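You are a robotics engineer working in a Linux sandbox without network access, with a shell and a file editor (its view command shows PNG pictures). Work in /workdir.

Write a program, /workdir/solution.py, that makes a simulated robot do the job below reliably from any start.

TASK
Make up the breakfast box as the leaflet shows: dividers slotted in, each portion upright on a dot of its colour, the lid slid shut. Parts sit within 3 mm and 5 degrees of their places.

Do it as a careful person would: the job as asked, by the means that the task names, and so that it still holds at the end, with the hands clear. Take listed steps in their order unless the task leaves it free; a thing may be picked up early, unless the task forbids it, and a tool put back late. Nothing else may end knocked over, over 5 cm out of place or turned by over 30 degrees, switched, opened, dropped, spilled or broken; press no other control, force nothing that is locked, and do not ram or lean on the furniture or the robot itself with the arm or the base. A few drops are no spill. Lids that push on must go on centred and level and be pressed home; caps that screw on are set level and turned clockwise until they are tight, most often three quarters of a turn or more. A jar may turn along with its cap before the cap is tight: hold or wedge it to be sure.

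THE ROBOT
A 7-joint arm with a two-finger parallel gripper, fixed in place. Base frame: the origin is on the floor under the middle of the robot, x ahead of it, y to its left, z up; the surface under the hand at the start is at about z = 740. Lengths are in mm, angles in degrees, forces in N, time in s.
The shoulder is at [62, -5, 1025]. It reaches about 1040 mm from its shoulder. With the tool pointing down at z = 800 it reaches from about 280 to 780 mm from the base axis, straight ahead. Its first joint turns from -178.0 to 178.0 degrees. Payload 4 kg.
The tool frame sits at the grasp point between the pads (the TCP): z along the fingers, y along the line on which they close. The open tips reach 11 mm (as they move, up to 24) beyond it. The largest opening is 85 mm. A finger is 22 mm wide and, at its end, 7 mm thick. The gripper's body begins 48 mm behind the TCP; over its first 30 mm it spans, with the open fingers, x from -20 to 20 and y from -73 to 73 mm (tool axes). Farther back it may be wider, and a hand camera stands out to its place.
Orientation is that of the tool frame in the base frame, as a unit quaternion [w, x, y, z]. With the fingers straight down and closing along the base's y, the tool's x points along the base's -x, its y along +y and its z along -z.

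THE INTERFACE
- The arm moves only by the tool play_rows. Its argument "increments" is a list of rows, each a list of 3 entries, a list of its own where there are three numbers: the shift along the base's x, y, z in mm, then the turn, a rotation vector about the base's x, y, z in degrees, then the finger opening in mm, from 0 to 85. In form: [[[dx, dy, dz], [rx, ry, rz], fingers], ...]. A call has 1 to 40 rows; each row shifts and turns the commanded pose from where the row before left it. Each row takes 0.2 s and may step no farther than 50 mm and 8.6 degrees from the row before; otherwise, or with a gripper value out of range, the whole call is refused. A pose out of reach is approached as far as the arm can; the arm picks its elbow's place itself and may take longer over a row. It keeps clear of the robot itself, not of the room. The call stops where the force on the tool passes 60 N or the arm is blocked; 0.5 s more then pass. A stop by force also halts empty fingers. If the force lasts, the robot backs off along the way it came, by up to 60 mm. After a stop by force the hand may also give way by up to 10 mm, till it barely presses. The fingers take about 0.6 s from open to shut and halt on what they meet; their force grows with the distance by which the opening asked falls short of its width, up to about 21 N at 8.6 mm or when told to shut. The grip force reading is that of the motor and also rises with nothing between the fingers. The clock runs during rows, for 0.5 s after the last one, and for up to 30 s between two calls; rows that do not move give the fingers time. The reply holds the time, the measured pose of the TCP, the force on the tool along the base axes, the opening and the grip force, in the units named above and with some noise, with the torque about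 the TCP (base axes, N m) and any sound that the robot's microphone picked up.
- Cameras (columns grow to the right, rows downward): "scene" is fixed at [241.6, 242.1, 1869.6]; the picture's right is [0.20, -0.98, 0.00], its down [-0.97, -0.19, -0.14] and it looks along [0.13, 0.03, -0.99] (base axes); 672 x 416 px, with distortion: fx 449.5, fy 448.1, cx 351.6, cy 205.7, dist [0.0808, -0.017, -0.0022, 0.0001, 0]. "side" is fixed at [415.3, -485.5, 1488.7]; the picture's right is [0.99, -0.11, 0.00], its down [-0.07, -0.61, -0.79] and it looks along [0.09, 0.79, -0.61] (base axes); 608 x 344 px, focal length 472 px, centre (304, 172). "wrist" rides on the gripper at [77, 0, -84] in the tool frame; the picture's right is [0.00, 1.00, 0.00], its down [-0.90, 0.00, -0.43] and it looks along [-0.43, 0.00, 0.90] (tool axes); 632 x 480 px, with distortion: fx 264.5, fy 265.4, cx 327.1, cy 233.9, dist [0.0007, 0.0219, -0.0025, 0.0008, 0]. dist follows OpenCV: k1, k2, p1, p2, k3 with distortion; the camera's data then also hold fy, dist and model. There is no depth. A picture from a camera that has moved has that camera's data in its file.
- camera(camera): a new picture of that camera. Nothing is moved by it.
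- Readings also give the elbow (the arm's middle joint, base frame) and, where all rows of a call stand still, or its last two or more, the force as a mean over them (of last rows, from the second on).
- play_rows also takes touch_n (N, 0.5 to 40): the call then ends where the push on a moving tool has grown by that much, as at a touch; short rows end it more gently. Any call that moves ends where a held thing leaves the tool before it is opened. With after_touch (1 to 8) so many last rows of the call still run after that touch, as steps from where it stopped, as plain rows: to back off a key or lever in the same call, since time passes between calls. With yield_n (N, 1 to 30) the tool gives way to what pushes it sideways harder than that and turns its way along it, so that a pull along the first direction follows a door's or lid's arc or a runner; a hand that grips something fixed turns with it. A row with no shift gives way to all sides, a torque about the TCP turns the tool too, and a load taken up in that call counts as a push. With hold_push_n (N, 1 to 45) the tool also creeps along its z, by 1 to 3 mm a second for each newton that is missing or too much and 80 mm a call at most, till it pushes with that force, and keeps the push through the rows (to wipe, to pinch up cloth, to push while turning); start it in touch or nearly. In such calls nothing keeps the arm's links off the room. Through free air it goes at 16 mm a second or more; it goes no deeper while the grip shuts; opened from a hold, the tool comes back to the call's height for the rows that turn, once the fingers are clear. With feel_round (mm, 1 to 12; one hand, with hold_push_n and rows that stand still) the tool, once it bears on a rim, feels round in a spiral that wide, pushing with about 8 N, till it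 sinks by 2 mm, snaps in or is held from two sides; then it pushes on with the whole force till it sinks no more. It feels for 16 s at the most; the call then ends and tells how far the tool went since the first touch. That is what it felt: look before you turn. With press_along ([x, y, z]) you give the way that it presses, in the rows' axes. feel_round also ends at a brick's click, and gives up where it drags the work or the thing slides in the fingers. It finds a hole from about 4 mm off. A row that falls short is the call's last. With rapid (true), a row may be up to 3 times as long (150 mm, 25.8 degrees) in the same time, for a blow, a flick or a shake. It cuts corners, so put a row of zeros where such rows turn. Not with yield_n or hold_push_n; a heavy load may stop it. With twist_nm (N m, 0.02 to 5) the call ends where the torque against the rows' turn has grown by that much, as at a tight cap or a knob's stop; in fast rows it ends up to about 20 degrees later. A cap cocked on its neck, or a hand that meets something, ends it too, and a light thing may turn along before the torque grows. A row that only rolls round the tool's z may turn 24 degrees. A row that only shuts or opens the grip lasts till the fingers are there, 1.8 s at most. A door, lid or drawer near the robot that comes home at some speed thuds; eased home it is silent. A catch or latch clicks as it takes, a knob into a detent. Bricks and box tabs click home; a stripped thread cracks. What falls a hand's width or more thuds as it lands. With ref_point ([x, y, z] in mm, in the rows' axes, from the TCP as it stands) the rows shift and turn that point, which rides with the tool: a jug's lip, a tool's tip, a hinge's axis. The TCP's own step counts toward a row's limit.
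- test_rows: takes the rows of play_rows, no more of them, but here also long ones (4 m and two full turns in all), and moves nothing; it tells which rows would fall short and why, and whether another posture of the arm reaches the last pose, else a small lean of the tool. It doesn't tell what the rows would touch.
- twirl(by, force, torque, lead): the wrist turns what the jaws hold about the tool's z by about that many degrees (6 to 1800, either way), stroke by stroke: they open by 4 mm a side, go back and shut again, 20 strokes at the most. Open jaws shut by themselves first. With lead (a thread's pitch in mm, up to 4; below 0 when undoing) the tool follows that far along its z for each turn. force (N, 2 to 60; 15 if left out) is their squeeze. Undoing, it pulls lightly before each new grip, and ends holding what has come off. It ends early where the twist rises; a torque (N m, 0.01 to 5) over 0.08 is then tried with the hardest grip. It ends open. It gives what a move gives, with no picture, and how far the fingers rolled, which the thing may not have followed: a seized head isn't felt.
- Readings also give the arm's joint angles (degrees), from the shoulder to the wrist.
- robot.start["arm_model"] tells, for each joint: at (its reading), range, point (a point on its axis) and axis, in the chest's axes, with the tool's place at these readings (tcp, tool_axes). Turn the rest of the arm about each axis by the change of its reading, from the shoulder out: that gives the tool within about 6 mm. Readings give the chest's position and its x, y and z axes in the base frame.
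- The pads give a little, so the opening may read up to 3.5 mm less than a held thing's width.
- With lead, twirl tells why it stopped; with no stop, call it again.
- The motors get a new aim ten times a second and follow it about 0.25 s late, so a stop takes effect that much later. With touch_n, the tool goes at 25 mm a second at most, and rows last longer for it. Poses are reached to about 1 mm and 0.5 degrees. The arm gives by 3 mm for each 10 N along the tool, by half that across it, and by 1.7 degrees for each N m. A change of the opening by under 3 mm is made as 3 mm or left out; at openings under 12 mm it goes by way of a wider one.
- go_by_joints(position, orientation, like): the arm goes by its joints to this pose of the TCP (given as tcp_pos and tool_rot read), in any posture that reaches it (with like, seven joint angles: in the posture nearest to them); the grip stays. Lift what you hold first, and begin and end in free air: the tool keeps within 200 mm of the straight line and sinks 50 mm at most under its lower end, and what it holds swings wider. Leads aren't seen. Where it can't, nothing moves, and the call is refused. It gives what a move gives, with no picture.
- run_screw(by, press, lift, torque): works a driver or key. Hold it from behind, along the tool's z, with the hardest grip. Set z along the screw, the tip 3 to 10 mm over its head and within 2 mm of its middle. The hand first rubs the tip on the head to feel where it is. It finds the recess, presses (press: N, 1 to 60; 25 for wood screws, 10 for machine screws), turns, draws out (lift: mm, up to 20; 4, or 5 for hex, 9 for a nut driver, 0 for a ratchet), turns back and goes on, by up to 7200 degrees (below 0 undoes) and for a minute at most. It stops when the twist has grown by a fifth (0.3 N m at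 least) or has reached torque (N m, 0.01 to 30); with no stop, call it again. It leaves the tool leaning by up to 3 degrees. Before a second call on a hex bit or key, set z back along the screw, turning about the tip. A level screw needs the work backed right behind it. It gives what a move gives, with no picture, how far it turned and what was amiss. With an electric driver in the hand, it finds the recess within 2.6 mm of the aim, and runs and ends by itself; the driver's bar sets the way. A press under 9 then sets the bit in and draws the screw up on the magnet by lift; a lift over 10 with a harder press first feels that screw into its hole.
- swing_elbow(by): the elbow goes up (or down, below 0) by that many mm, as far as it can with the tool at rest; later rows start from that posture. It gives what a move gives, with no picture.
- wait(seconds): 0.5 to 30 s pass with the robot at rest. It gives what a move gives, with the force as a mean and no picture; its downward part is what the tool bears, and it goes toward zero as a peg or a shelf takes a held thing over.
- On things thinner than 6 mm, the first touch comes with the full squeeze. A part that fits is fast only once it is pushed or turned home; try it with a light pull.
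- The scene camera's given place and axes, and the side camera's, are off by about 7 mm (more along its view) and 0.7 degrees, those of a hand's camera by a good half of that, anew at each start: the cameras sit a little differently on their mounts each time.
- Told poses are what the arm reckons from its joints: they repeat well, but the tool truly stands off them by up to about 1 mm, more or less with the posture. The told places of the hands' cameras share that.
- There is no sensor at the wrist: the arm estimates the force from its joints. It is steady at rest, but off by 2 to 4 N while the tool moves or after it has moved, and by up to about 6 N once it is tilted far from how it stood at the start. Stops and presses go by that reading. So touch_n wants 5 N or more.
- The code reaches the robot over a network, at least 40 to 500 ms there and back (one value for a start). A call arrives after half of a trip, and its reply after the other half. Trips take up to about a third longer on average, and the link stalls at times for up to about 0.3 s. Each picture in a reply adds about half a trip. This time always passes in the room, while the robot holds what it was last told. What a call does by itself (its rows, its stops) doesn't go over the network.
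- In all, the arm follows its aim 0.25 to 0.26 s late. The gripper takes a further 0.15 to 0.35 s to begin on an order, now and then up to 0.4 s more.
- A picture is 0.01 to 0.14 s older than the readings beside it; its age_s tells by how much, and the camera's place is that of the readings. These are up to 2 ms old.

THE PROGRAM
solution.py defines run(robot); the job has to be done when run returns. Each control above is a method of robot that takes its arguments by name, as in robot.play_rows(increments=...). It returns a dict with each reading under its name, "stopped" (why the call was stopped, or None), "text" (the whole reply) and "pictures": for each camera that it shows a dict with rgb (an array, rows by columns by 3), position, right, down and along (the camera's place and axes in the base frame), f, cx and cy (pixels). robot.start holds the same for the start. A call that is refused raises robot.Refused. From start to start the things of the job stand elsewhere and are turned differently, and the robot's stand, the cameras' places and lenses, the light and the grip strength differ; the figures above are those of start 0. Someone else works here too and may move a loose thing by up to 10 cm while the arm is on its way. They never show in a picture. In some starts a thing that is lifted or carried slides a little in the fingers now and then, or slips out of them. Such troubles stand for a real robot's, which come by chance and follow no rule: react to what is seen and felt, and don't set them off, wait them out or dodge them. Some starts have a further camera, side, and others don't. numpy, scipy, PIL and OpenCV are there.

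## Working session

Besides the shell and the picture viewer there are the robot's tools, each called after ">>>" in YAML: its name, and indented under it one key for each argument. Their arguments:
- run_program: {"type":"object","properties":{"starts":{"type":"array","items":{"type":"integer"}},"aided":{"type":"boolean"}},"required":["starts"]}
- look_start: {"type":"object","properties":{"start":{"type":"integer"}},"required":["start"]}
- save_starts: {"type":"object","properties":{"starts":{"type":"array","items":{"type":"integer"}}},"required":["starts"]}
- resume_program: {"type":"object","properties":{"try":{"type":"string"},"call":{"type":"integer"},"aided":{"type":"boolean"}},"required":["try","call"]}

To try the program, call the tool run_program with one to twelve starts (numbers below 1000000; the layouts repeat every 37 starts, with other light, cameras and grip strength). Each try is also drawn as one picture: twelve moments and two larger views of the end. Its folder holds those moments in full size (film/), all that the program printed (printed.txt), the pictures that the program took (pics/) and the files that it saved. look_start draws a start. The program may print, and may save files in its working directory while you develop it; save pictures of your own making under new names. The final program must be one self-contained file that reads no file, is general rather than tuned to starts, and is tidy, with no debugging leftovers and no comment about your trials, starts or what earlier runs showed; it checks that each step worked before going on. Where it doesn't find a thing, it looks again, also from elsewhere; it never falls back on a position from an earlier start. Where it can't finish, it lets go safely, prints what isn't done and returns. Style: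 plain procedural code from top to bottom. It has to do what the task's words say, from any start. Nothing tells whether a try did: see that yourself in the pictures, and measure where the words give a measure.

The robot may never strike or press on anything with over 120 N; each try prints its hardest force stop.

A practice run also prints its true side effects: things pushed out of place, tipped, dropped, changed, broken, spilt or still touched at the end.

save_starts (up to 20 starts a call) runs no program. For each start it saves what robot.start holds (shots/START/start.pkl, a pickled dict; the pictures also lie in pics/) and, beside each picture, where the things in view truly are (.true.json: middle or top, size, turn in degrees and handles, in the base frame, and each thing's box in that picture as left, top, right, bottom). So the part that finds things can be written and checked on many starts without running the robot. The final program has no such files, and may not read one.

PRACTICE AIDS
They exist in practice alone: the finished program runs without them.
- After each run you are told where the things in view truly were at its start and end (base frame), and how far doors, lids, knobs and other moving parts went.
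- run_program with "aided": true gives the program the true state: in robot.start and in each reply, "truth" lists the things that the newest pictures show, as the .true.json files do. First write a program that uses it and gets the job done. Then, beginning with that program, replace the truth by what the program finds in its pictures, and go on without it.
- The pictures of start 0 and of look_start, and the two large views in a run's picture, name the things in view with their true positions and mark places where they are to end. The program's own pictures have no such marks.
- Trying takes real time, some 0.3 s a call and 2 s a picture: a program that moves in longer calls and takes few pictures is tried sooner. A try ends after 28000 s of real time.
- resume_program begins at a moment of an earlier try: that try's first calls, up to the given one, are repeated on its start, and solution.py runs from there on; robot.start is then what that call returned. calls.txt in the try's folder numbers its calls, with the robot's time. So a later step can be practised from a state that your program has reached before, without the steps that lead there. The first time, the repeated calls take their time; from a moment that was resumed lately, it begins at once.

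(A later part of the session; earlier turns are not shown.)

```bash
cd /workdir && cat src/45_hunt.py src/50_dividers.py
```

```text
# ------------------------------------------------ finding what has fallen

def scatter(count):
    """Two rows of numbers that spread this many points evenly over the unit square."""
    steps = np.arange(count) + 0.5
    return steps / count, steps * 0.618034 % 1


def surface_of(solid):
    """Points all over a solid's surface in its own frame, and their outward normals scaled by the area they stand for."""
    half, parts = solid.half, []
    if solid.round:
        for end, count, area in ((0, 72, 4 * half[2]), (1, 24, half[0]), (-1, 24, half[0])):
            a, b = scatter(count)
            outward = np.array([level(360 * angle) for angle in b])
            points = outward * np.sqrt(a)[:, None] + Z * end if end else outward + np.outer(2 * a - 1, Z)
            parts.append((points * half, (np.tile(Z * end, (count, 1)) if end else outward) * np.pi * half[0] * area / count))
        return joined(parts)
    for axis, side in itertools.product(range(3), (1, -1)):
        area = 4 * np.prod(half) / half[axis]
        count = min(55, round(math.sqrt(area) / 1.3))
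        points = np.insert(2 * np.array(scatter(count)) - 1, axis, side, axis=0).T
        parts.append((points * half, np.tile(np.eye(3)[axis] * side * area / count, (count, 1))))
    return joined(parts)


def clue_from(view, likeness, alike, others):
    """How much each pixel speaks for or against a thing of this likeness, and how far off the known solids are there."""
    rows, columns = likeness.shape
    pixels = grid((0.5, 0.5), (columns, rows), 2.0, 0.0)[..., :2]
    lens = np.c_[np.eye(3, 2) * view.focal, [*view.centre, 1]]
    slopes = cv2.undistortPoints(pixels.reshape(-1, 1, 2), lens, view.dist).reshape(pixels.shape)
    rays, eye = unit(np.dstack([slopes, np.ones(slopes.shape[:2])])) @ view.camera.R.T, view.camera.p
    beyond = block(ORIGIN, (0, TABLE_EDGE - 1000, TABLE), (4000, 2000, 0))
    to_alike, to_others = first_hit(alike + [beyond], eye, eye + rays, 1.5), first_hit(others, eye, eye + rays, 0.0)
    depth, news, free = (cv2.resize(np.float32(image), (columns, rows), interpolation=cv2.INTER_NEAREST) for image in (
        np.minimum(to_alike, to_others), np.where(to_alike < to_others + 4, 0.1, 1.0), in_sight(view, eye + 200 * rays)))
    return SimpleNamespace(view=view, depth=depth, evidence=free * cv2.blur(news * likeness - 0.7 * (1 - likeness), (3, 3)))


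def explained(clue, solid):
    """A clue without the evidence for this solid."""
    outline = np.int32(project(clue.view, place(solid.pose, surface_of(solid)[0])).round())
    mask = cv2.dilate(cv2.fillConvexPoly(np.zeros(clue.depth.shape, np.uint8), cv2.convexHull(outline), 1), np.ones((7, 7)))
    return SimpleNamespace(view=clue.view, depth=clue.depth, evidence=np.where(mask, np.minimum(clue.evidence, 0), clue.evidence))


def evidence_at(clue, points):
    uv = np.clip(np.int32(project(clue.view, points) + 0.5), 0, np.array(clue.depth.shape[::-1]) - 1)
    spots = uv[..., 1], uv[..., 0]
    return clue.evidence[spots] * (np.linalg.norm(points - clue.view.camera.p, axis=-1) < clue.depth[spots] + 2)


def hunt_scores(clues, shape, centres, turns, solids):
    """How well a shape in each of these poses covers the evidence in the views, neither sunk into anything nor afloat."""
    points, normals = (np.float32(part @ turns.as_matrix().transpose(0, 2, 1)) for part in surface_of(shape))
    points += centres[:, None]
    cover = 0.0
    for clue in clues:
        to_eye = clue.view.camera.p - centres
        weight = (clue.view.camera.p[2] - 20) ** 2 / np.linalg.norm(to_eye, axis=1) / np.maximum(to_eye[:, 2], 80) ** 2 / len(clues)
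        cover += weight * np.sum(np.maximum(np.einsum("nkj,nj->nk", normals, to_eye), 0) * evidence_at(clue, points), axis=1)
    points = points[:, ::3]
    near = [solid for solid in solids if distance_to(solid, centres).min() < shape.half.max() + 20]
    gaps = np.min([points[..., 2] - TABLE] + [distance_to(solid, points) for solid in near], axis=0)
    props = np.minimum(gaps, points[..., 2] - MAT)
    afloat = np.max([np.where((points - centres[:, None]) @ side > -8, props, 50).min(axis=1)
                     for side in (X, -X, Y, -Y)], axis=0)
    return (4 * cover / np.linalg.norm(normals[0], axis=1).sum()
            - 0.05 * np.maximum(-gaps, 0).mean(axis=1) - 0.02 * np.maximum(afloat - 8, 0))


def hunt_score(clues, solid, solids):
    return float(hunt_scores(clues, solid, solid.pose.p[None], Rotation.from_matrix([solid.pose.R]), solids)[0])


def guesses_among(points, shape, random):
    """Poses of a shape that lies along pairs of these points."""
    length, count = 2 * shape.half.max(), 2500
    starts, ends = random.choice(points, count), random.choice(points, (count, 12))
    spans = np.linalg.norm(ends - starts[:, None], axis=2)
    spans[spans > length] = 0
    span = spans.max(axis=1)[:, None]
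    along = unit(ends[np.arange(count), spans.argmax(axis=1)] - starts + 1e-3)
    across = unit(np.cross(along, random.normal(size=(count, 3))))
    axes = np.roll([along, across, np.cross(along, across)], shape.half.argmax(), axis=0)
    centres = starts + along * (span + (length - span) * random.uniform(-1, 1, (count, 1))) / 2
    return centres, Rotation.from_matrix(axes.transpose(1, 2, 0))


def hunt(clues, shape, spot, reach, solids):
    """The likeliest poses of a shape that lies anyhow within reach of a spot, with their scores; found by breeding guesses."""
    random, found = np.random.default_rng(0), []
    points = random.uniform((*spot[:2] - reach, TABLE), (*spot[:2] + reach, 90.0), (400000, 3))
    votes = np.array([evidence_at(clue, points) for clue in clues])
    points = points[(votes.min(axis=0) > -0.3) & (np.sum(votes > 0.4, axis=0) >= 2) & (points[:, 1] > TABLE_EDGE)]
    levers = np.hypot(shape.half[[1, 2, 0]], shape.half[[2, 0, 1]])
    while len(points) > 8 and len(found) < 3:
        centres, turns = guesses_among(points, shape, random)
        for size in np.geomspace(1.0, 0.06, 30):
            parents = np.tile(np.argsort(-hunt_scores(clues, shape, centres, turns, solids))[:20], 16)
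            jitter = random.normal(0, size, (len(parents), 6)) * random.integers(0, 2, (len(parents), 6))
            jitter[:20] = 0
            centres = centres[parents] + turns[parents].apply(jitter[:, :3] * (6 + shape.half / 8))
            turns = turns[parents] * Rotation.from_rotvec(jitter[:, 3:] * 8 / levers)
        best = SimpleNamespace(pose=pose(centres[0], turns[0].as_matrix()), half=shape.half, round=shape.round)
        found.append((hunt_score(clues, best, solids), best.pose))
        clues = [explained(clue, best) for clue in clues]
        points = points[np.sum([evidence_at(clue, points) > 0.4 for clue in clues], axis=0) >= 2]
    return sorted(found, key=lambda candidate: -candidate[0])


def views_round(spot, distance, apart, sides=3):
    """Views of a spot from different sides."""
    ahead = outward_yaw(spot)
    return [look_at(spot + apart * shift * level(ahead + angle), distance, ahead, 30.0)
            for shift, angle in ((1.0, 90), (0.75, 180), (1.0, -90), (1.3, 0))[:sides]]


def sightings(shape, likeness, last, alike, others, least=0.15):
    """Look for a fallen thing, first where it last was; yields each likely pose with the clues from close by."""
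    def clues_round(spot, distance, apart):
        return [clue_from(view, likeness(view), alike, others) for view in views_round(spot, distance, apart, 4)]

    size = shape.half.max()
    for spot in np.array([last * [1, 1, 0], bench.box.p, (-280, -100, 0), (0, -160, 0), (280, -100, 0), (450, -60, 0)]):
        for score, at in hunt(clues_round(spot, 300.0, 110.0), shape, spot, 220.0 + size, alike + others):
            debug("far", at.p, score)
            if score > 0.8 * least:
                clues = clues_round(at.p, 160.0 + 0.7 * size, 90.0)
                for score, seen in hunt(clues, shape, at.p, 40.0 + size, alike + others)[:1]:
                    debug("near", seen.p, score)
                    if score > least:
                        yield seen, clues


def walnut_in(view):
    """How likely each pixel shows walnut, which is redder than the pale wood, and darker in the shade."""
    light, red, yellow = np.moveaxis(shade(cv2.GaussianBlur(view.rgb, (0, 0), 0.8) * arm.gain), -1, 0)
    light = light - np.median(light[:260])
    ruddy = red + 0.012 - yellow * (0.633 - 0.113 * yellow + 0.07 * light)
    dim = np.clip((-0.3 - light) / 0.4, 0, 1)
    margins = [ruddy / (0.02 + 0.025 * np.maximum(-0.6 - light, 0)), (0.16 - ruddy) / 0.04,
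               (yellow - 0.16 * (1 - dim)) / 0.06, (red - 0.12 + 0.08 * dim) / 0.04, (0.35 - light) / 0.15]
    return np.clip(0.5 + np.min(margins, axis=0) / 2, 0, 1)


# ------------------------------------------------------------ the dividers

def fit_block(views, size, at, spread, reaches, hiding=()):
    """Fit a block to the edges in the views; spread is for its shift and turn in its own axes."""
    sights = sights_of(views, lambda x, eye: block_outline(nudged(at, x), size, eye, 4.0), seen_past(hiding))
    x, share = fit_outline(sights, spread, reaches)
    return nudged(at, x), share


def spot_dividers(views, index, taken):
    """The poses of the dividers of this kind that stand outside the solids that are taken, the nearest to the box first."""
    points = grid((-480, -280), (480, 100), 2.5, HIGH - 5)
    plans = [plan_view(view, colour_maps(view)["brown"], points) for view in views]
    walnut = np.min([np.where(seen, image, 1.0) for image, seen in plans], axis=0)
    walnut *= (sum(seen for _, seen in plans) > 0) & np.all([distance_to(solid, points) > 4 for solid in taken], axis=0)
    size = divider_size(index)
    end = size[0] / 2
    pattern = np.array([(x, y, weight / 16) for x in np.linspace(4 - end, end - 4, 16)
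                        for y, weight in ((0, 0.8), (-12, -0.3), (12, -0.3))]
                       + [(side * (end + more), 0, -0.02 * np.sign(more)) for side in (1, -1)
                          for more in (-10, -7, -4.5, -2, 2, 4.5, 7, 10)])
    scores, yaws = best_matches([cv2.GaussianBlur(walnut, (0, 0), 0.6)], [pattern], points, np.arange(0, 180, 1.0))
    found = []
    for _ in range(min(4, 5 - bench.dividers) if index else 1):
        at, score = peak_pose(scores, yaws, points)
        scores[distance_to(plate(at, index), points) < 25] = 0
        at, share = fit_block(views, size, shifted(at, Z * (2.5 - HIGH / 2)), [4, 2, 1, 0.3, 0.3, 1], (6, 3, 2), [box_block()])
        found += [at] * bool(score > 0.35 and share > 0.5)
    return sorted(found, key=lambda at: np.linalg.norm(at.p - bench.box.p))


def find_dividers(index, taken=()):
    """The poses of the dividers of this kind that stand in their rack, the nearest to the box first."""
    racks = [(0, -110), (-290, -70)]
    for x, y in [racks[index > 0], racks[index == 0], (280, -100), (-200, -180), racks[index > 0]]:
        views = [look_at((x - 20, y - 20, 20), 300.0, 90.0, 18.0), look_at((x + 20, y, 20), 270.0, 70.0, 15.0)]
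        found = spot_dividers(views, index, [box_block(), *taken])
        if found:
            return found
    raise Trouble("no divider was found")


def rack_under(dividers, size):
    middle = np.mean([at.p for at in dividers], axis=0) * [1, 1, 0] + Z * (MAT + RACK_HEIGHT / 2)
    return block(pose(middle, dividers[0].R), np.zeros(3), (*size, RACK_HEIGHT))


def find_parts():
    """Note where the racks, the short dividers, the lid and the portions are."""
    long, = find_dividers(0)
    bench.racked = find_dividers(1, [block(long, np.zeros(3), (LONG + 10, 25, HIGH))])
    if len(bench.racked) < 4:
        raise Trouble("not all short dividers were found")
    bench.racks = [rack_under([long], LONG_RACK), rack_under(bench.racked, SHORT_RACK)]
    bench.rack_home = bench.racks[1].pose.p
    bench.loose_lid = find_lid()
    survey()


def racked_plates():
    return [plate(at, 1) for at in bench.racked]


def lid_solids(at):
    return [block(at, np.zeros(3), LID), lid_handle(at)]


def divider_obstacles():
    return box_solids() + bench.racks + racked_plates() + lid_solids(bench.loose_lid) + portion_solids()


def ground_under(solid):
    """The level of the mat, or of the table where the solid reaches lower than that."""
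    return TABLE if solid.pose.p[2] - np.abs(solid.pose.R[2]) @ solid.half < MAT - 4 else MAT


def face_hold(at, index, solids, least=8):
    """A way to take a divider by its faces, at least this deep from its top edge, or None.

    One that lies too flat for the hand is rolled up about its foot as the fingers close, and gives way as it does.
    """
    slot, ground = divider_slot(index), ground_under(plate(at, index))
    asides = (17.0, 30.0) if index else (0.0, 20.0, -20.0)
    for roll in (0.0, 15.0, 25.0, 35.0, 45.0):
        foot = nudged(at, [0, 0, -HIGH / 2, -roll * np.sign(at.R[2, 1]), 0, 0])
        rolled = nudged(foot, [0, 0, HIGH / 2, 0, 0, 0])
        opening = round(12 + 2 * HIGH * math.sin(math.radians(roll)))
        give = HIGH * (1 - math.cos(math.radians(roll))) + tip_reach(THICK) - tip_reach(opening)
        for aside, tilt, yaw in itertools.product(asides, range(0, 45, 5), (0.0, 180.0)) if rolled.R[2, 2] > 0.5 else ():
            R = tool_down(yaw, tilt)
            for depth in range(18, least - 1, -1):
                grip = pose(Z * (HIGH / 2 - depth + 11 * abs(R[0, 2])) - aside * level(yaw) - R[:, 2] * tip_reach(THICK), R)
                tool = chain(rolled, shifted(grip, -Z * give))
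                puts = [chain(nudged(slot, [0, 0, 0, 0, 0, spin]), grip) for spin in (0, 180)]
                if not reachable(tool):
                    break
                if (all(clearance(shifted(tool, rolled.R[:, 2] * back), width, solids, ground) > 2.5
                        for back, width in ((0, opening), (0, THICK), (15, opening), (30, opening)))
                        and any(reachable(put) and clearance(put, 12.0, box_walls()) > 2.5 for put in puts)):
                    return SimpleNamespace(grip=shifted(grip, -Z * give / 3), tool=tool, opening=opening, way=rolled.R[:, 2])
    return None


def take_by_faces(at, index, hold):
    """Take a divider, and bring it upright."""
    travel(shifted(hold.tool, hold.way * 40 + Z * 20), opening=85.0)
    spread = [2 if index else 0.01, 2, 0.3, 0.01, 0.01, 0.5] if at.R[2, 2] > 0.9 else [0.3] * 6
    seen, share = fit_block([look()], divider_size(index), at, spread, (6, 3, 2), divider_obstacles())
    debug("hover", share, local(at, seen.p))
    if share < 0.3:
        raise Trouble("the divider is no longer where it was")
    tool = chain(seen, chain(inverse(at), hold.tool))
    set_fingers(hold.opening)
    reach_down(tool, 32.0 + hold.opening / 5, "divider", hold.way)
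    bench.astray = at
    grasp("divider", plate(inverse(hold.grip), index), THICK, 0.0)
    move(shifted(tool, Z * 25), step=6.0)
    if hold.way[2] < 0.99:
        high = shifted(chain(arm.aim, arm.held.pose), Z * max(0.0, TRAVEL - arm.aim.p[2]))
        move(tool_for(high), tool_for(pose(high.p, turn(Z * heading(high.R[:, 0])))), step=15.0, swivel=5.0)
    put = tool_for(divider_slot(index))
    if not reachable(put) or clearance(put, 12.0, box_walls()) < 2.5:
        arm.held.pose = nudged(arm.held.pose, [0, 0, 0, 0, 0, 180])


def take_divider(index):
    bench.astray = bench.racks[min(index, 1)].pose
    at, *others = find_dividers(index)
    if index:
        bench.racked = others
    square = heading(divider_slot(index).R[:, 0])
    at = pose(at.p, turn(Z * (square + wrap(heading(at.R[:, 0]) - square, 180.0))))
    hold = face_hold(at, index, divider_obstacles())
    if not hold:
        raise Trouble("the divider is out of reach")
    take_by_faces(at, index, hold)


def held_end(view, side, nearest, least):
    """How far the held short divider's top is seen to end beyond where it should; 0 if no end shows.

    Side 1 is the end under the hand camera. The top is plain, so the first step in colour along it is its end.
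    """
    beyond, end = np.arange(nearest, 6.0, 0.2), side * np.sign(arm.held.pose.R[0, 0])
    points = [[(end * (SHORT / 2 + more), across, HIGH / 2) for across in np.linspace(-0.8, 0.8, 5)] for more in beyond]
    uv = project(view, place(chain(view.tool, arm.held.pose), points))
    per_pixel = len(beyond) / max(np.linalg.norm(uv[-1, 2] - uv[0, 2]), 1.0)
    slope = gaussian_filter1d(sample(view.rgb, uv).mean(axis=1), 1.2 * per_pixel, axis=0, order=1, mode="nearest")
    steps, _ = find_peaks(np.linalg.norm(slope, axis=1) * per_pixel, prominence=least)
    return beyond[steps[0]] if len(steps) else 0.0


def has_slid(view):
    """Whether the held short divider has slid down: then its end behind the fingers seems to lie nearer."""
    return held_end(view, -1, -22.0, 7.0) < -5


def measure_held_divider(view):
    seen, share = fit_block([view], 2 * arm.held.half, chain(view.tool, arm.held.pose),
                            [0.01, 0.5, 0.5, 0.1, 0.5, 0.3], (8, 4, 2))
    debug_held(view, seen, share)
    if share < 0.35:
        raise Trouble("the divider is not seen in the hand")
    arm.held.pose = chain(inverse(view.tool), seen)


def check_divider(index):
    """See from above that a divider sits in its slots."""
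    free_hand()
    view = look()
    track_box(view)
    slot = divider_slot(index)
    at, share = fit_block([view], divider_size(index), slot, [0.5, 1, 2, 0.1, 0.5, 0.3], (8, 4, 2), box_solids())
    debug("check", share, local(slot, at.p))
    if share < 0.4:
        raise Trouble("the divider is not seen in its slots")
    if np.linalg.norm(at.p - slot.p) > 2.8:
        raise Trouble("the divider does not sit in its slots")


def level_divider(index):
    """Press the held divider on the box's rim: that levels it in the fingers, and tells how deep it sits in them."""
    x, y = (INNER + WALL / 2) * ((-1, 0) if index else (0, -1))
    rest = pose(place(bench.box, [x, y, RIM + HIGH / 2]), divider_slot(index).R)
    travel(tool_for(shifted(rest, Z * 30)))
    move(tool_for(shifted(rest, -Z * 12)), step=2.5, touch_n=6.0)
    move(shifted(arm.aim, -Z * 12), step=2.5)
    now = chain(arm.at, arm.held.pose)
    debug("levelled", now.p - rest.p, arm.force)
    arm.held.pose = chain(inverse(arm.at), pose([*now.p[:2], rest.p[2]], turn(Z * heading(now.R[:, 0]))))
    move(shifted(arm.aim, Z * 35), step=6.0)


def lower_divider(index, tries):
    """Bring the held divider in askew, square it between the walls and lower it; True if it got into its slots."""
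    def over_slot(height, yaw):
        return tool_for(nudged(divider_slot(index), [0, 0, height, 0, 0, yaw]))

    if index:
        ahead = arm.held.pose.R[:, 0] * np.sign(arm.held.pose.R[0, 0])
        arm.held.pose = shifted(arm.held.pose, ahead * held_end(look(), 1, -7.0, 3.0))
        debug("end", arm.held.pose.p)
    skew = (25.0 if index else 15.0) * (-1) ** tries
    skew = max((skew, -skew), key=lambda yaw: min(reach_margin(over_slot(76, yaw)), 3.0 if tries else np.inf))
    travel(over_slot(76, skew))
    view = look()
    if index and tries < 2 and has_slid(view):
        debug("slid")
        return False
    measure_held_divider(view)
    track_box(view)
    travel(over_slot(76, skew))
    if not move(over_slot(46, skew), step=5.0, touch_n=8.0):
        move(over_slot(46, skew / 2), over_slot(46, 0), swivel=2.5)
        move(over_slot(-1.5, 0), step=3.0, touch_n=12.0)
        if (arm.at.p - over_slot(0, 0).p)[2] < 22:
            return True
        move(over_slot(48, 0), step=5.0)
        move(over_slot(48, skew), step=5.0, swivel=2.5)
    move(over_slot(100, skew), step=5.0)
    track_box(look())
    return False


def press_divider(index):
    """Press a divider that sticks in its slots down with both fingertips."""
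    slot, opening = divider_slot(index), 70.0
    for along in (0.0, 0.0, 0.0) if index else (0.0, 90.0, -90.0, 0.0, -90.0, 90.0, 0.0):
        turns = [slot.R @ tool_down(yaw, tilt) for tilt in range(0, 25, 5) for yaw in (90, -90)]
        tools = [pose(place(slot, [along, 0, HIGH / 2]) - R[:, 2] * tip_reach(opening), R) for R in turns]
        for tool in list(filter(reachable, tools))[:1]:
            travel(shifted(tool, Z * 40), opening=opening)
            move(shifted(tool, -Z * 3), step=3.0, touch_n=18.0)
            height = (arm.at.p - tool.p)[2]
            debug("pressed", along, height)
            move(shifted(tool, Z * 40), step=8.0)
            if height < 1.5 and not along:
                return
    raise Trouble("the divider sticks in its slots")


def slot_divider(index):
    if bench.astray:
        recover_divider(index)
    else:
        take_divider(index)
    for tries in range(5):
        if lower_divider(index, tries):
            bench.astray = chain(arm.at, arm.held.pose)
            release(10.0)
            if local(divider_slot(index), bench.astray.p)[2] > 2:
                press_divider(index)
            check_divider(index)
            bench.astray, bench.dividers = None, index + 1
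            return
        level_divider(index)
    raise Trouble("the divider does not go down into its slots")
```

```bash
cd /workdir && cat src/55_fallen.py src/80_lid.py src/90_run.py
```

```text
# ------------------------------------------------ a divider that has fallen

def notch_contrast(views, at, index, usable):
    """How plainly the notches show where a divider in this pose has them: a short one's below, the long one's above."""
    places = [0.0] if index else PITCH * np.arange(-1.5, 2)
    heights = np.arange(4.0, 15.0, 2.0) * (-1 if index else 1)
    contrasts = [0.0]
    for view, along in itertools.product(views, places):
        eye = unit(local(at, view.camera.p) - X * along)
        points = place(at, [[(along + aside, 0, height) for aside in np.arange(-7.0, 7.1)] for height in heights])
        if abs(eye[1]) > 0.25 and usable(view, points).all():
            tones = shade(sample(view.rgb, project(view, points))).mean(axis=0)
            contrasts.append(np.linalg.norm(tones[5:10] - tones[[0, 1, -2, -1]].mean(axis=0), axis=1).max())
    return float(np.mean(contrasts))


def fit_fallen(clues, at, index, solids):
    """Fit a divider that lies anyhow, taking it as flat or upright where that fits nearly as well."""
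    square = turn(Z * heading(at.R[:, 0])) @ turn(X * 90 * round(heading(at.R[2, :0:-1]) / 90))
    starts = [(nudged(shifted(at, Z * up), [along, 0, 0, roll, 0, 0]), [3, 3, 3, 8, 3, 3], 0.1)
              for along, up, roll in ((0, 0, 0), (8, 0, 0), (-8, 0, 0), (0, -4, 0), (0, -2, 12), (0, -2, -12))]
    starts += [(pose(at.p + Z * up, square), [3, 3, 3, *(0.01 + 3 * np.abs(square[2]))], 0.0) for up in (0, -3, -6)]
    views, best = [clue.view for clue in clues], hunt_score(clues, plate(at, index), solids)
    fits = [(*fit_block(views, divider_size(index), start, spread, (5, 3, 2, 2), solids), doubt) for start, spread, doubt in starts]
    return max(fits, key=lambda fit: fit[1] - fit[2] + hunt_score(clues, plate(fit[0], index), solids) / (best + 0.2))[:2]


def track_racks(views, hiding):
    """Measure the racks, which stand loose; the short dividers go with theirs."""
    for rack in bench.racks:
        at, share = fit_block(views, 2 * rack.half, rack.pose, [4, 4, 0.01, 0.01, 0.01, 2], (10, 6, 3, 2), hiding)
        debug("rack", share, at.p - rack.pose.p)
        if share > 0.5:
            if rack is bench.racks[1] and np.linalg.norm(at.p - rack.pose.p) > 3:
                bench.racked = [chain(at, chain(inverse(rack.pose), other)) for other in bench.racked]
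            rack.pose = at


def find_astray(index):
    """The pose of a divider that is neither in its rack nor in its slots."""
    track_box()
    lid, handle = lid_solids(bench.loose_lid)
    alike = box_solids()[4:] + racked_plates() + portion_solids() + [handle] + dot_solids(("red", "orange", "brown"))
    others = box_walls() + bench.racks + [box_floor(), lid]
    for at, clues in sightings(plate(bench.astray, index), walnut_in, bench.astray.p, alike, others):
        at, share = fit_fallen(clues, at, index, alike + others)
        views, ways = [clue.view for clue in clues], [at, nudged(at, [0, 0, 0, 180, 0, 0])]
        debug("fit", at.p, share, "rise", 90 - angle_between(at.R[:, 2], Z), np.array([notch_contrast(views, way, index, seen_past(alike + others, 0.0)) for way in ways]) * 10)
        if share > 0.55:
            track_racks(views, alike + box_walls() + [plate(at, index)])
            return max(ways, key=lambda way: notch_contrast(views, way, index, seen_past(alike + others, 0.0))
                       + 0.04 * way.R[2, 2] ** 3)
    bench.astray = None
    raise Trouble("the fallen divider was not found")


def edge_holds(at, index, solids, room):
    """The tool's poses that take a lying divider by its two long edges with this room, those near its middle first."""
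    if abs(at.R[2, 2]) > 0.65:
        return
    asides = sorted(np.linspace(-1, 1, 13 if index else 19) * (divider_size(index)[0] / 2 - 8), key=abs)
    for aside, tilt, yaw in itertools.product(asides, (0, 10, 20, -10, 30), (0, 180)):
        R = tool_down(heading(at.R[:, 2] * [1, 1, 0]) + 90 + yaw, tilt)
        tip = place(at, X * aside) - Z * (np.abs(at.R[2, 1:]) @ (THICK, HIGH) / 2 - 11 * abs(R[2, 0]))
        tool = pose(tip - R[:, 2] * tip_reach(HIGH), R)
        if reachable(tool) and all(clearance(shifted(tool, Z * up), HIGH + 8, solids, TABLE - 5) > room
                                   for up in (1 + room, 15, 30)):
            yield tool


def rim_rests(index):
    """The poses in which a divider lies safely across the box's rim, the steadiest first."""
    half = divider_size(index)[0] / 2
    along = np.linspace(12 - half, half - 12, round(half / 1.5))
    rests = []
    for angle in range(0, 360, 15):
        R = turn(Z * angle) @ turn(-X * 90)
        centres = place(bench.box, grid(-INNER, INNER, 8.0, RIM + THICK / 2).reshape(-1, 3))
        points = centres[:, None, None] + along[:, None] * R[:, 0] + np.array([-10, 10])[:, None, None] * R[:, 2]
        borne = np.min([distance_to(wall, points - Z * THICK) for wall in box_walls()[:3]], axis=0) < 0
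        span = np.minimum(np.max(borne * along, axis=2), np.max(borne * -along, axis=2)).min(axis=1)
        rests += [(width, pose(centre, R)) for width, centre, ends in zip(span, centres, points)
                  if width > 25 and ends[..., 1].max() < 85]
    return [rest for _, rest in sorted(rests, key=lambda rest: -rest[0])]


def plan_rest(at, index, solids):
    """An edge hold on a lying divider, and a place on the rim where it can then be taken by its faces.

    Failing that, a place there near the arm, from which it can be turned any way; or None.
    """
    def hold_for(rest):
        for tool in tools:
            put = chain(rest, chain(inverse(at), tool))
            if reachable(put) and clearance(shifted(put, Z * 5), HIGH + 8, solids) > 0:
                return tool
        return None

    tools = [tool for room in (2.5, 0.5) for tool in itertools.islice(edge_holds(at, index, solids, room), 6)]
    if not tools:
        return None
    rests = [nudged(rest, [0, 0, 0, 0, 0, 180 * (rest.R[2, 1] * at.R[2, 1] < 0)]) for rest in rim_rests(index)]
    for least, rest in itertools.product((15, 12, 9), rests):
        tool = hold_for(rest)
        if tool and all(face_hold(shifted(rest, 4 * way), index, solids, least) for way in (X, -X, Y, -Y)):
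            return tool, rest
    for rest in sorted(rests, key=lambda rest: np.linalg.norm(rest.p - shoulder())):
        if np.linalg.norm(rest.p - at.p) > 20 and hold_for(rest):
            return hold_for(rest), rest
    return None


def touch_down(tool, opening):
    """Bring the fingertips down to this pose, or to just over the ground if they feel it there."""
    travel(shifted(tool, Z * 50), opening=opening)
    lower(shifted(tool, -Z * 2), 30.0, 6.0)
    settle()
    debug("touch", (arm.at.p - tool.p)[2], arm.force)
    if (arm.at.p - tool.p)[2] > 3.5:
        arm.shunned.append((tool, 10.0))
        raise Trouble("the fingers met something on their way down")
    move(pose([*tool.p[:2], arm.at.p[2] + 0.8], tool.R))


def lay_on_rim(at, index, tool, rest):
    """Take a lying divider by its long edges, and lay it across the box's rim."""
    touch_down(tool, HIGH + 8)
    width = np.abs(at.R.T @ tool.R[:, 1])[1:] @ (THICK, HIGH)
    grasp("divider", plate(chain(inverse(arm.aim), at), index), width, width - 10)
    move(shifted(arm.aim, Z * 25), step=6.0)
    travel(shifted(tool_for(rest), Z * 45))
    lower(shifted(tool_for(rest), -Z * 2), 15.0, 6.0)
    bench.astray = rest
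    release(8.0)


def pushes(moving, fixed, lengths):
    """Straight pushes on the first of the moving solids with the flat of the shut fingers, as (tool, shift)."""
    at = moving[0].pose
    points = np.vstack([place(solid.pose, surface_of(solid)[0]) for solid in moving])
    ground = bench.box.p[2] if distance_to(box_block(), at.p) < 0 else ground_under(moving[0])
    least = min(0.0, *(distance_to(solid, points).min() for solid in fixed)) - 1.5
    for angle in heading(at.R[:, 0]) + np.arange(0, 360, 90):
        way, side, tools = level(angle), level(angle + 90), []
        behind = at.p * [1, 1, 0] - way * (np.abs(way @ at.R) @ moving[0].half + 12)
        for roll, aside, lean, yaw in itertools.product((0, 15, -15), (0, 4, -4, 8, -8), (0, 15, 30, -15, -30), (90, -90)):
            R = turn(side * lean + way * roll) @ tool_down(angle + yaw)
            tip = behind + side * aside + Z * (ground + np.abs(R[2, :2]) @ (11.0, 7.3))
            tool = pose(tip - R[:, 2] * tip_reach(0.0), R)
            tools += [tool] * (reachable(tool) and all(clearance(shifted(tool, Z * up), 0.0, moving + fixed, TABLE - 5) > 1.5
                                                       for up in (2, 20, 40)))
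        for length in lengths:
            shift = way * length
            tools = [tool for tool in tools if reachable(shifted(tool, shift))
                     and clearance(shifted(tool, shift + Z * 2), 0.0, fixed, TABLE - 5) > 1.5]
            x, y, _ = (points + shift).T
            if (not tools or min(distance_to(solid, points + shift).min() for solid in fixed) < least
                    or np.any((np.array([x.min() < -420, y.min() < -265, y.max() > 90])) & (way[[0, 1, 1]] * (-1, -1, 1) > 0.3))):
                break
            yield tools[0], shift


def push(tool, shift):
    touch_down(tool, 0.0)
    move(shifted(arm.aim, shift + 4.7 * unit(shift)), step=5.0, touch_n=15.0)
    move(shifted(arm.aim, -4 * unit(shift)))
    free_hand()


def has_room(at, index, solids):
    return any(edge_holds(at, index, solids, 2.5)) or (at.R[2, 2] > 0.6 and face_hold(at, index, solids))


def freeing_push(at, index, solids):
    """A push after which a divider has room for the fingers beside it, or None."""
    for tool, shift in pushes([plate(at, index)], solids, np.arange(8.0, 200.0, 8.0)):
        if all(has_room(shifted(at, shift * part), index, solids) for part in (0.85, 1.0)):
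            return tool, shift
    return None


def make_room(at, index, solids):
    """Push a fallen divider clear of what is in the fingers' way, or else the short dividers' rack a little aside."""
    found = freeing_push(at, index, solids)
    if found:
        bench.astray = shifted(at, found[1])
        return push(*found)
    for rack in bench.racks[1:]:
        fixed = [solid for solid in solids if distance_to(rack, solid.pose.p) > 15]
        for tool, shift in pushes([rack] + racked_plates(), fixed, [28.0]):
            moved = block(shifted(rack.pose, shift), np.zeros(3), 2 * rack.half)
            racked = [shifted(other, shift) for other in bench.racked]
            after = fixed + [moved] + [plate(other, 1) for other in racked]
            if (np.linalg.norm(moved.pose.p - bench.rack_home) < 35 and clearance(tool, 0.0, [plate(at, index)], TABLE - 5) > 2
                    and (has_room(at, index, after) or freeing_push(at, index, after))):
                bench.racks[1], bench.racked = moved, racked
                return push(tool, shift)
    raise Trouble("the fallen divider cannot be taken")


def recover_divider(index):
    """Get a fallen divider into the hand, upright and level: at once, or by way of the rim, making room if need be."""
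    for _ in range(6):
        at = bench.astray = find_astray(index)
        debug_astray(at)
        solids = divider_obstacles()
        hold = face_hold(at, index, solids, 14)
        plan = None if hold else plan_rest(at, index, solids)
        hold = hold or (None if plan else face_hold(at, index, solids))
        if hold:
            take_by_faces(at, index, hold)
            return level_divider(index)
        if plan:
            lay_on_rim(at, index, *plan)
        else:
            make_room(at, index, solids)
    raise Trouble("the fallen divider is not yet in the hand")


# ----------------------------------------------------------------- the lid

def lid_handle(at):
    return block(at, Z * (LID[2] + HANDLE[2]) / 2, HANDLE)


def fit_lid(views, at, spread, reaches, hiding=()):
    """Fit the lid's plate and handle to the edges in the views; spread is for its shift and turn in its own axes."""
    plate = sights_of(views, lambda x, eye: block_outline(nudged(at, x), LID, eye, 6.0), seen_past(hiding))
    handle = sights_of(views, lambda x, eye: block_outline(lid_handle(nudged(at, x)).pose, HANDLE, eye, 3.0))
    x, share = fit_outline(plate + handle, spread, reaches)
    return nudged(at, x), share


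def spot_lid(views):
    """The pose of the lid where it lies outside the box, or None."""
    points = grid((-480, -330), (560, 100), 4.0, MAT + LID[2])
    walnut = mean_plan(views, lambda view: colour_maps(view)["brown"], points + Z * (HANDLE[2] - 4))
    wood = mean_plan(views, lambda view: colour_maps(view)["wood"], points)
    mat = mean_plan(views, lambda view: colour_maps(view)["mat"], points)
    border, _, outward = block_outline(ORIGIN, LID * [1, 1, 0.001], Z * 1e4, 25.0)
    border, outward = border[outward[:, 2] > 0, :2], outward[outward[:, 2] > 0, :2]
    weight = np.full(len(border), 1 / len(border))
    patterns = [np.array([(x, 0, 0.1) for x in np.linspace(-16, 16, 5)]), np.c_[border - 7 * outward, 0.5 * weight],
                np.r_[np.c_[border + 5 * outward, weight], np.c_[border - 5 * outward, -weight]]]
    at, score = peak_pose(*best_matches([walnut, wood, mat], patterns, points, np.arange(-90, 90, 2.0)), points)
    at, share = fit_lid(views, shifted(at, -Z * LID[2] / 2), [4, 4, 0.5, 0.1, 0.1, 2], (8, 4, 2), [box_block()])
    return at if score > 0.6 and share > 0.5 else None


def lid_views(x, y):
    return [look_at((x + more, y, 0), 330.0, 90.0, 15.0) for more in (-40, 40)]


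def find_lid():
    for x, y in ((0, -190), (250, -130), (-250, -170), (0, -190)):
        at = spot_lid(lid_views(x, y))
        if at:
            return at
    raise Trouble("the lid was not found")


def lid_place(along):
    """The lid in the box's grooves, its middle this far along."""
    return chain(bench.box, pose([along, 0, GROOVE + LID[2] / 2], np.eye(3)))


def lid_entering(depth, inset, rise, skew):
    """The lid askew at the box's mouth, its front corner leading and the other one a little higher.

    The leading corner is this deep in the box and this high over the sill; at the mouth,
    the lid's side is this far from the wall of the front groove.
    """
    across = inset + depth * math.tan(math.radians(skew)) - LID[1] / 2 - LID_PLAY
    corner = pose([MOUTH - depth, across, GROOVE + rise], turn(-Z * skew) @ turn(X * skew / 10))
    return chain(bench.box, chain(corner, pose(LID / 2, np.eye(3))))


def lid_over_rim(grip, side):
    """The lid just over the box and off to one side, where the hand camera sees the other side's rim."""
    return nudged(lid_place(190.0 if grip.R[0, 0] < 0 else 80.0), [0, 24.0 * side, 19.0, 0, 0, 0])


def lid_grip(at):
    """The tool's pose on the lid's handle with which the arm best reaches the lid and the box's mouth."""
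    def grip_of(yaw, tilt):
        R = tool_down(yaw, tilt)
        return pose(Z * (LID[2] / 2 + 2.5 + 11 * abs(R[2, 0])) - R[:, 2] * tip_reach(HANDLE[1]), R)

    def merit(grip):
        frames = (at, shifted(at, Z * 80), lid_entering(-10, 8, 19, 7), lid_over_rim(grip, 1), lid_place(135.0))
        margins = [min(reach_margin(tool), clearance(tool, 32.0, [], TABLE) + 5)
                   for tool in (chain(frame, grip) for frame in frames)]
        return min(8.0, *margins) - angle_between(grip.R[:, 2], -Z) / 10

    grip = max((grip_of(yaw, tilt) for yaw in (180.0, 0.0) for tilt in range(-10, 35, 5)), key=merit)
    debug("grip", grip.R[0], merit(grip))
    return grip


def take_lid():
    at = find_lid()
    track_box()
    grip = lid_grip(at)
    travel(shifted(chain(at, grip), Z * 70), opening=85.0)
    seen, share = fit_lid([look()], at, [2, 2, 0.3, 0.01, 0.01, 0.5], (6, 3, 2), [box_block()])
    if share < 0.5:
        raise Trouble("the lid is no longer where it was")
    tool = chain(seen, grip)
    set_fingers(32.0)
    reach_down(tool, 28.0, "lid's handle")
    grasp("lid", block(inverse(grip), np.zeros(3), LID), HANDLE[1], 0.0)
    move(shifted(tool, Z * 30), shifted(tool, Z * 80), step=8.0)


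def measure_held_lid(view):
    seen, share = fit_lid([view], chain(view.tool, arm.held.pose), [2, 1, 2, 1, 2, 1], (10, 5, 3, 2))
    debug_held(view, seen, share)
    if share < 0.5:
        raise Trouble("the lid is not seen in the hand")
    arm.held.pose = chain(inverse(view.tool), seen)


def arm_solids():
    """Blocks round the arm's three long links."""
    joints = [shoulder(), place(arm.base, arm.reading["elbow"]), place(arm.at, -Z * WRIST_TO_TCP), arm.at.p]
    return [block(stand((a + b) / 2, unit(b - a)), np.zeros(3), (150, 150, np.linalg.norm(b - a) + 120))
            for a, b in zip(joints, joints[1:])]


def overview():
    """The scene camera's view, and a test for what the arm leaves open in it."""
    settle()
    return make_view(arm.robot.camera(camera="scene")["pictures"]["scene"], False), seen_past(arm_solids())


def box_drift(before):
    """How far the box has been pushed along since this overview; 0 where the arm hides it."""
    (first, was_open), (second, is_open) = before, overview()
    points = place(bench.box, grid((-150, -44), (60, 45), 4.0, 40.0)).reshape(-1, 3)
    points = points[was_open(first, points) & is_open(second, points)]
    if len(points) < 150:
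        return 0.0
    old = shade(sample(first.rgb, project(first, points)))
    shifts = np.arange(0.0, 61.0, 1.0)
    changes = np.array([shade(sample(second.rgb, project(second, points - shift * bench.box.R[:, 0]))) - old
                        for shift in shifts])
    drift = shifts[np.abs(changes - np.median(changes, axis=1, keepdims=True)).mean(axis=(1, 2)).argmin()]
    if drift: debug("drift", drift)
    return drift


def sight_mouth():
    """Measure the box past both sides of the held lid, with the arm much as it will stand to slide it in."""
    views = []
    for side in (1, -1):
        move(tool_for(lid_over_rim(inverse(arm.held.pose), side)), step=20.0)
        raise_elbow()
        views.append(look())
        measure_held_lid(views[-1])
    old = bench.box
    at, share = fit_box(views, bench.box)
    debug("box", share, local(old, at.p), turn_of(old.R.T @ at.R)[2] * 10)
    if share < 0.5:
        raise Trouble("the box is not seen beside the lid")
    bench.box = at


def enter_lid():
    """Set one corner of the lid against its groove, square the lid up and slide it in till the box bears it."""
    sight_mouth()
    move(tool_for(lid_entering(-10, 8, 19, 7)), step=15.0)
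    measure_held_lid(look())
    outside = tool_for(lid_entering(-10, 8, 3, 7))
    move(outside, step=5.0)
    before = overview()
    stopped = None
    for way in ((8, 8, 3, 7), (8, 8, 0, 7), (8, -2, 0, 7), (16, -2, 0, 5), (26, -1.2, 0, 0)):
        stopped = stopped or move(tool_for(lid_entering(*way)), step=2.0, swivel=0.6, touch_n=15.0)
    bench.box = nudged(bench.box, [0, -0.6, 0, 0, 0, -0.35])
    for along in (MOUTH + LID[0] / 2 - 30, 260.0, 200.0, 135.0):
        stopped = stopped or move(tool_for(lid_place(along)), step=5.0, touch_n=15.0)
        if stopped or (along > 150 and box_drift(before) > 14):
            break
    else:
        bench.lid = chain(arm.at, arm.held.pose)
        old = bench.box
        at, share = fit_box([look()], bench.box)
        debug("in", share, local(old, at.p), arm.force)
        if share > 0.35:
            return release(11.0)
    bench.lid = None
    move(tool_for(lid_place(MOUTH + LID[0] / 2 + 20)), step=8.0)
    raise Trouble("the lid did not run into its grooves")


def lid_gap():
    """Measure from above how far the lid is from shut."""
    free_hand()
    along = local(bench.box, bench.lid.p)[0]
    view = look_at(place(bench.box, [along / 2 - 20, 0, RIM]), 260.0, 90.0, 20.0)
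    track_box(view)
    starts = [lid_handle(lid_place(along + more)).pose for more in (0, 10, -10, 20, 30)]
    handle, share = max((fit_block([view], HANDLE, start, [5, 1, 1, 0.01, 0.01, 0.01], (8, 4, 2)) for start in starts),
                        key=lambda fit: fit[1])
    debug("gap", share, local(bench.box, handle.p))
    if share < 0.5:
        raise Trouble("the lid is not seen on the box")
    along = local(bench.box, handle.p)[0]
    bench.lid = lid_place(along)
    return along - LID_SHUT


def push_lid(gap):
    """Push the lid home by its handle with the fingers shut."""
    start, end = LID_SHUT + gap + 7, LID_SHUT - 2.5

    def pusher(along, R):
        tip = np.array([along + HANDLE[0] / 2 + 11, 0, GROOVE + LID[2] + 4 + 7 * abs(R[1, 2])])
        return chain(bench.box, pose(tip - R[:, 2] * tip_reach(0.0), R))

    def merit(R):
        margins = [reach_margin(shifted(pusher(along, R), Z * up)) for along in (start, end) for up in (0, 45)]
        return min(8.0, *margins) - angle_between(R[:, 2], -Z) / 10

    R = max((turn(X * lean) @ tool_down(yaw) for yaw in (0.0, 180.0) for lean in range(0, 35, 5)), key=merit)
    travel(shifted(pusher(start, R), Z * 45), opening=0.0)
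    reach_down(pusher(start, R), 25.0, "lid's handle")
    if not move(pusher(min(start, LID_SHUT + 8), R), step=5.0, touch_n=25.0):
        move(pusher(end, R), step=2.0, touch_n=25.0)
    settle()
    along = LID_SHUT + max(0.0, local(bench.box, arm.at.p)[0] - local(bench.box, pusher(LID_SHUT, R).p)[0])
    bench.lid = lid_place(along)
    move(pusher(along + 5, R), step=5.0)


def shut_lid():
    if not bench.lid:
        take_lid()
        enter_lid()
    for _ in range(3):
        gap = lid_gap()
        if gap < 1.0:
            return
        push_lid(gap)
    raise Trouble("the lid does not slide home")


# ----------------------------------------------------------------- the job

def attempt(step, *arguments):
    """Do a step; after trouble, free the hand and begin it anew. Returns whether it was done."""
    arm.shunned = []
    for _ in range(12):
        try:
            step(*arguments)
            return True
        except (Trouble, arm.robot.Refused) as trouble:
            print(f"Trouble: {trouble}")
        for _ in range(2):
            try:
                free_hand()
                break
            except (Trouble, arm.robot.Refused) as trouble:
                print(f"Trouble: {trouble}")
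    return False


def run(robot):
    start_arm(robot)
    steps = [("finding the box", find_box), ("measuring the box", calibrate), ("finding the parts", find_parts),
             ("the long divider", slot_divider, 0)]
    steps += [(f"short divider {index}", slot_divider, index) for index in range(1, 5)]
    steps += [(f"the {colour} portion", pack, index) for index, colour in enumerate(COLOURS)]
    steps += [("checking the portions", check_portions), ("the lid", shut_lid)]
    for number, (_, *step) in enumerate(steps):
        if not attempt(*step):
            print("Not done: " + ", ".join(name for name, *_ in steps[number:]))
            return
    print("The breakfast box is made up.")
```

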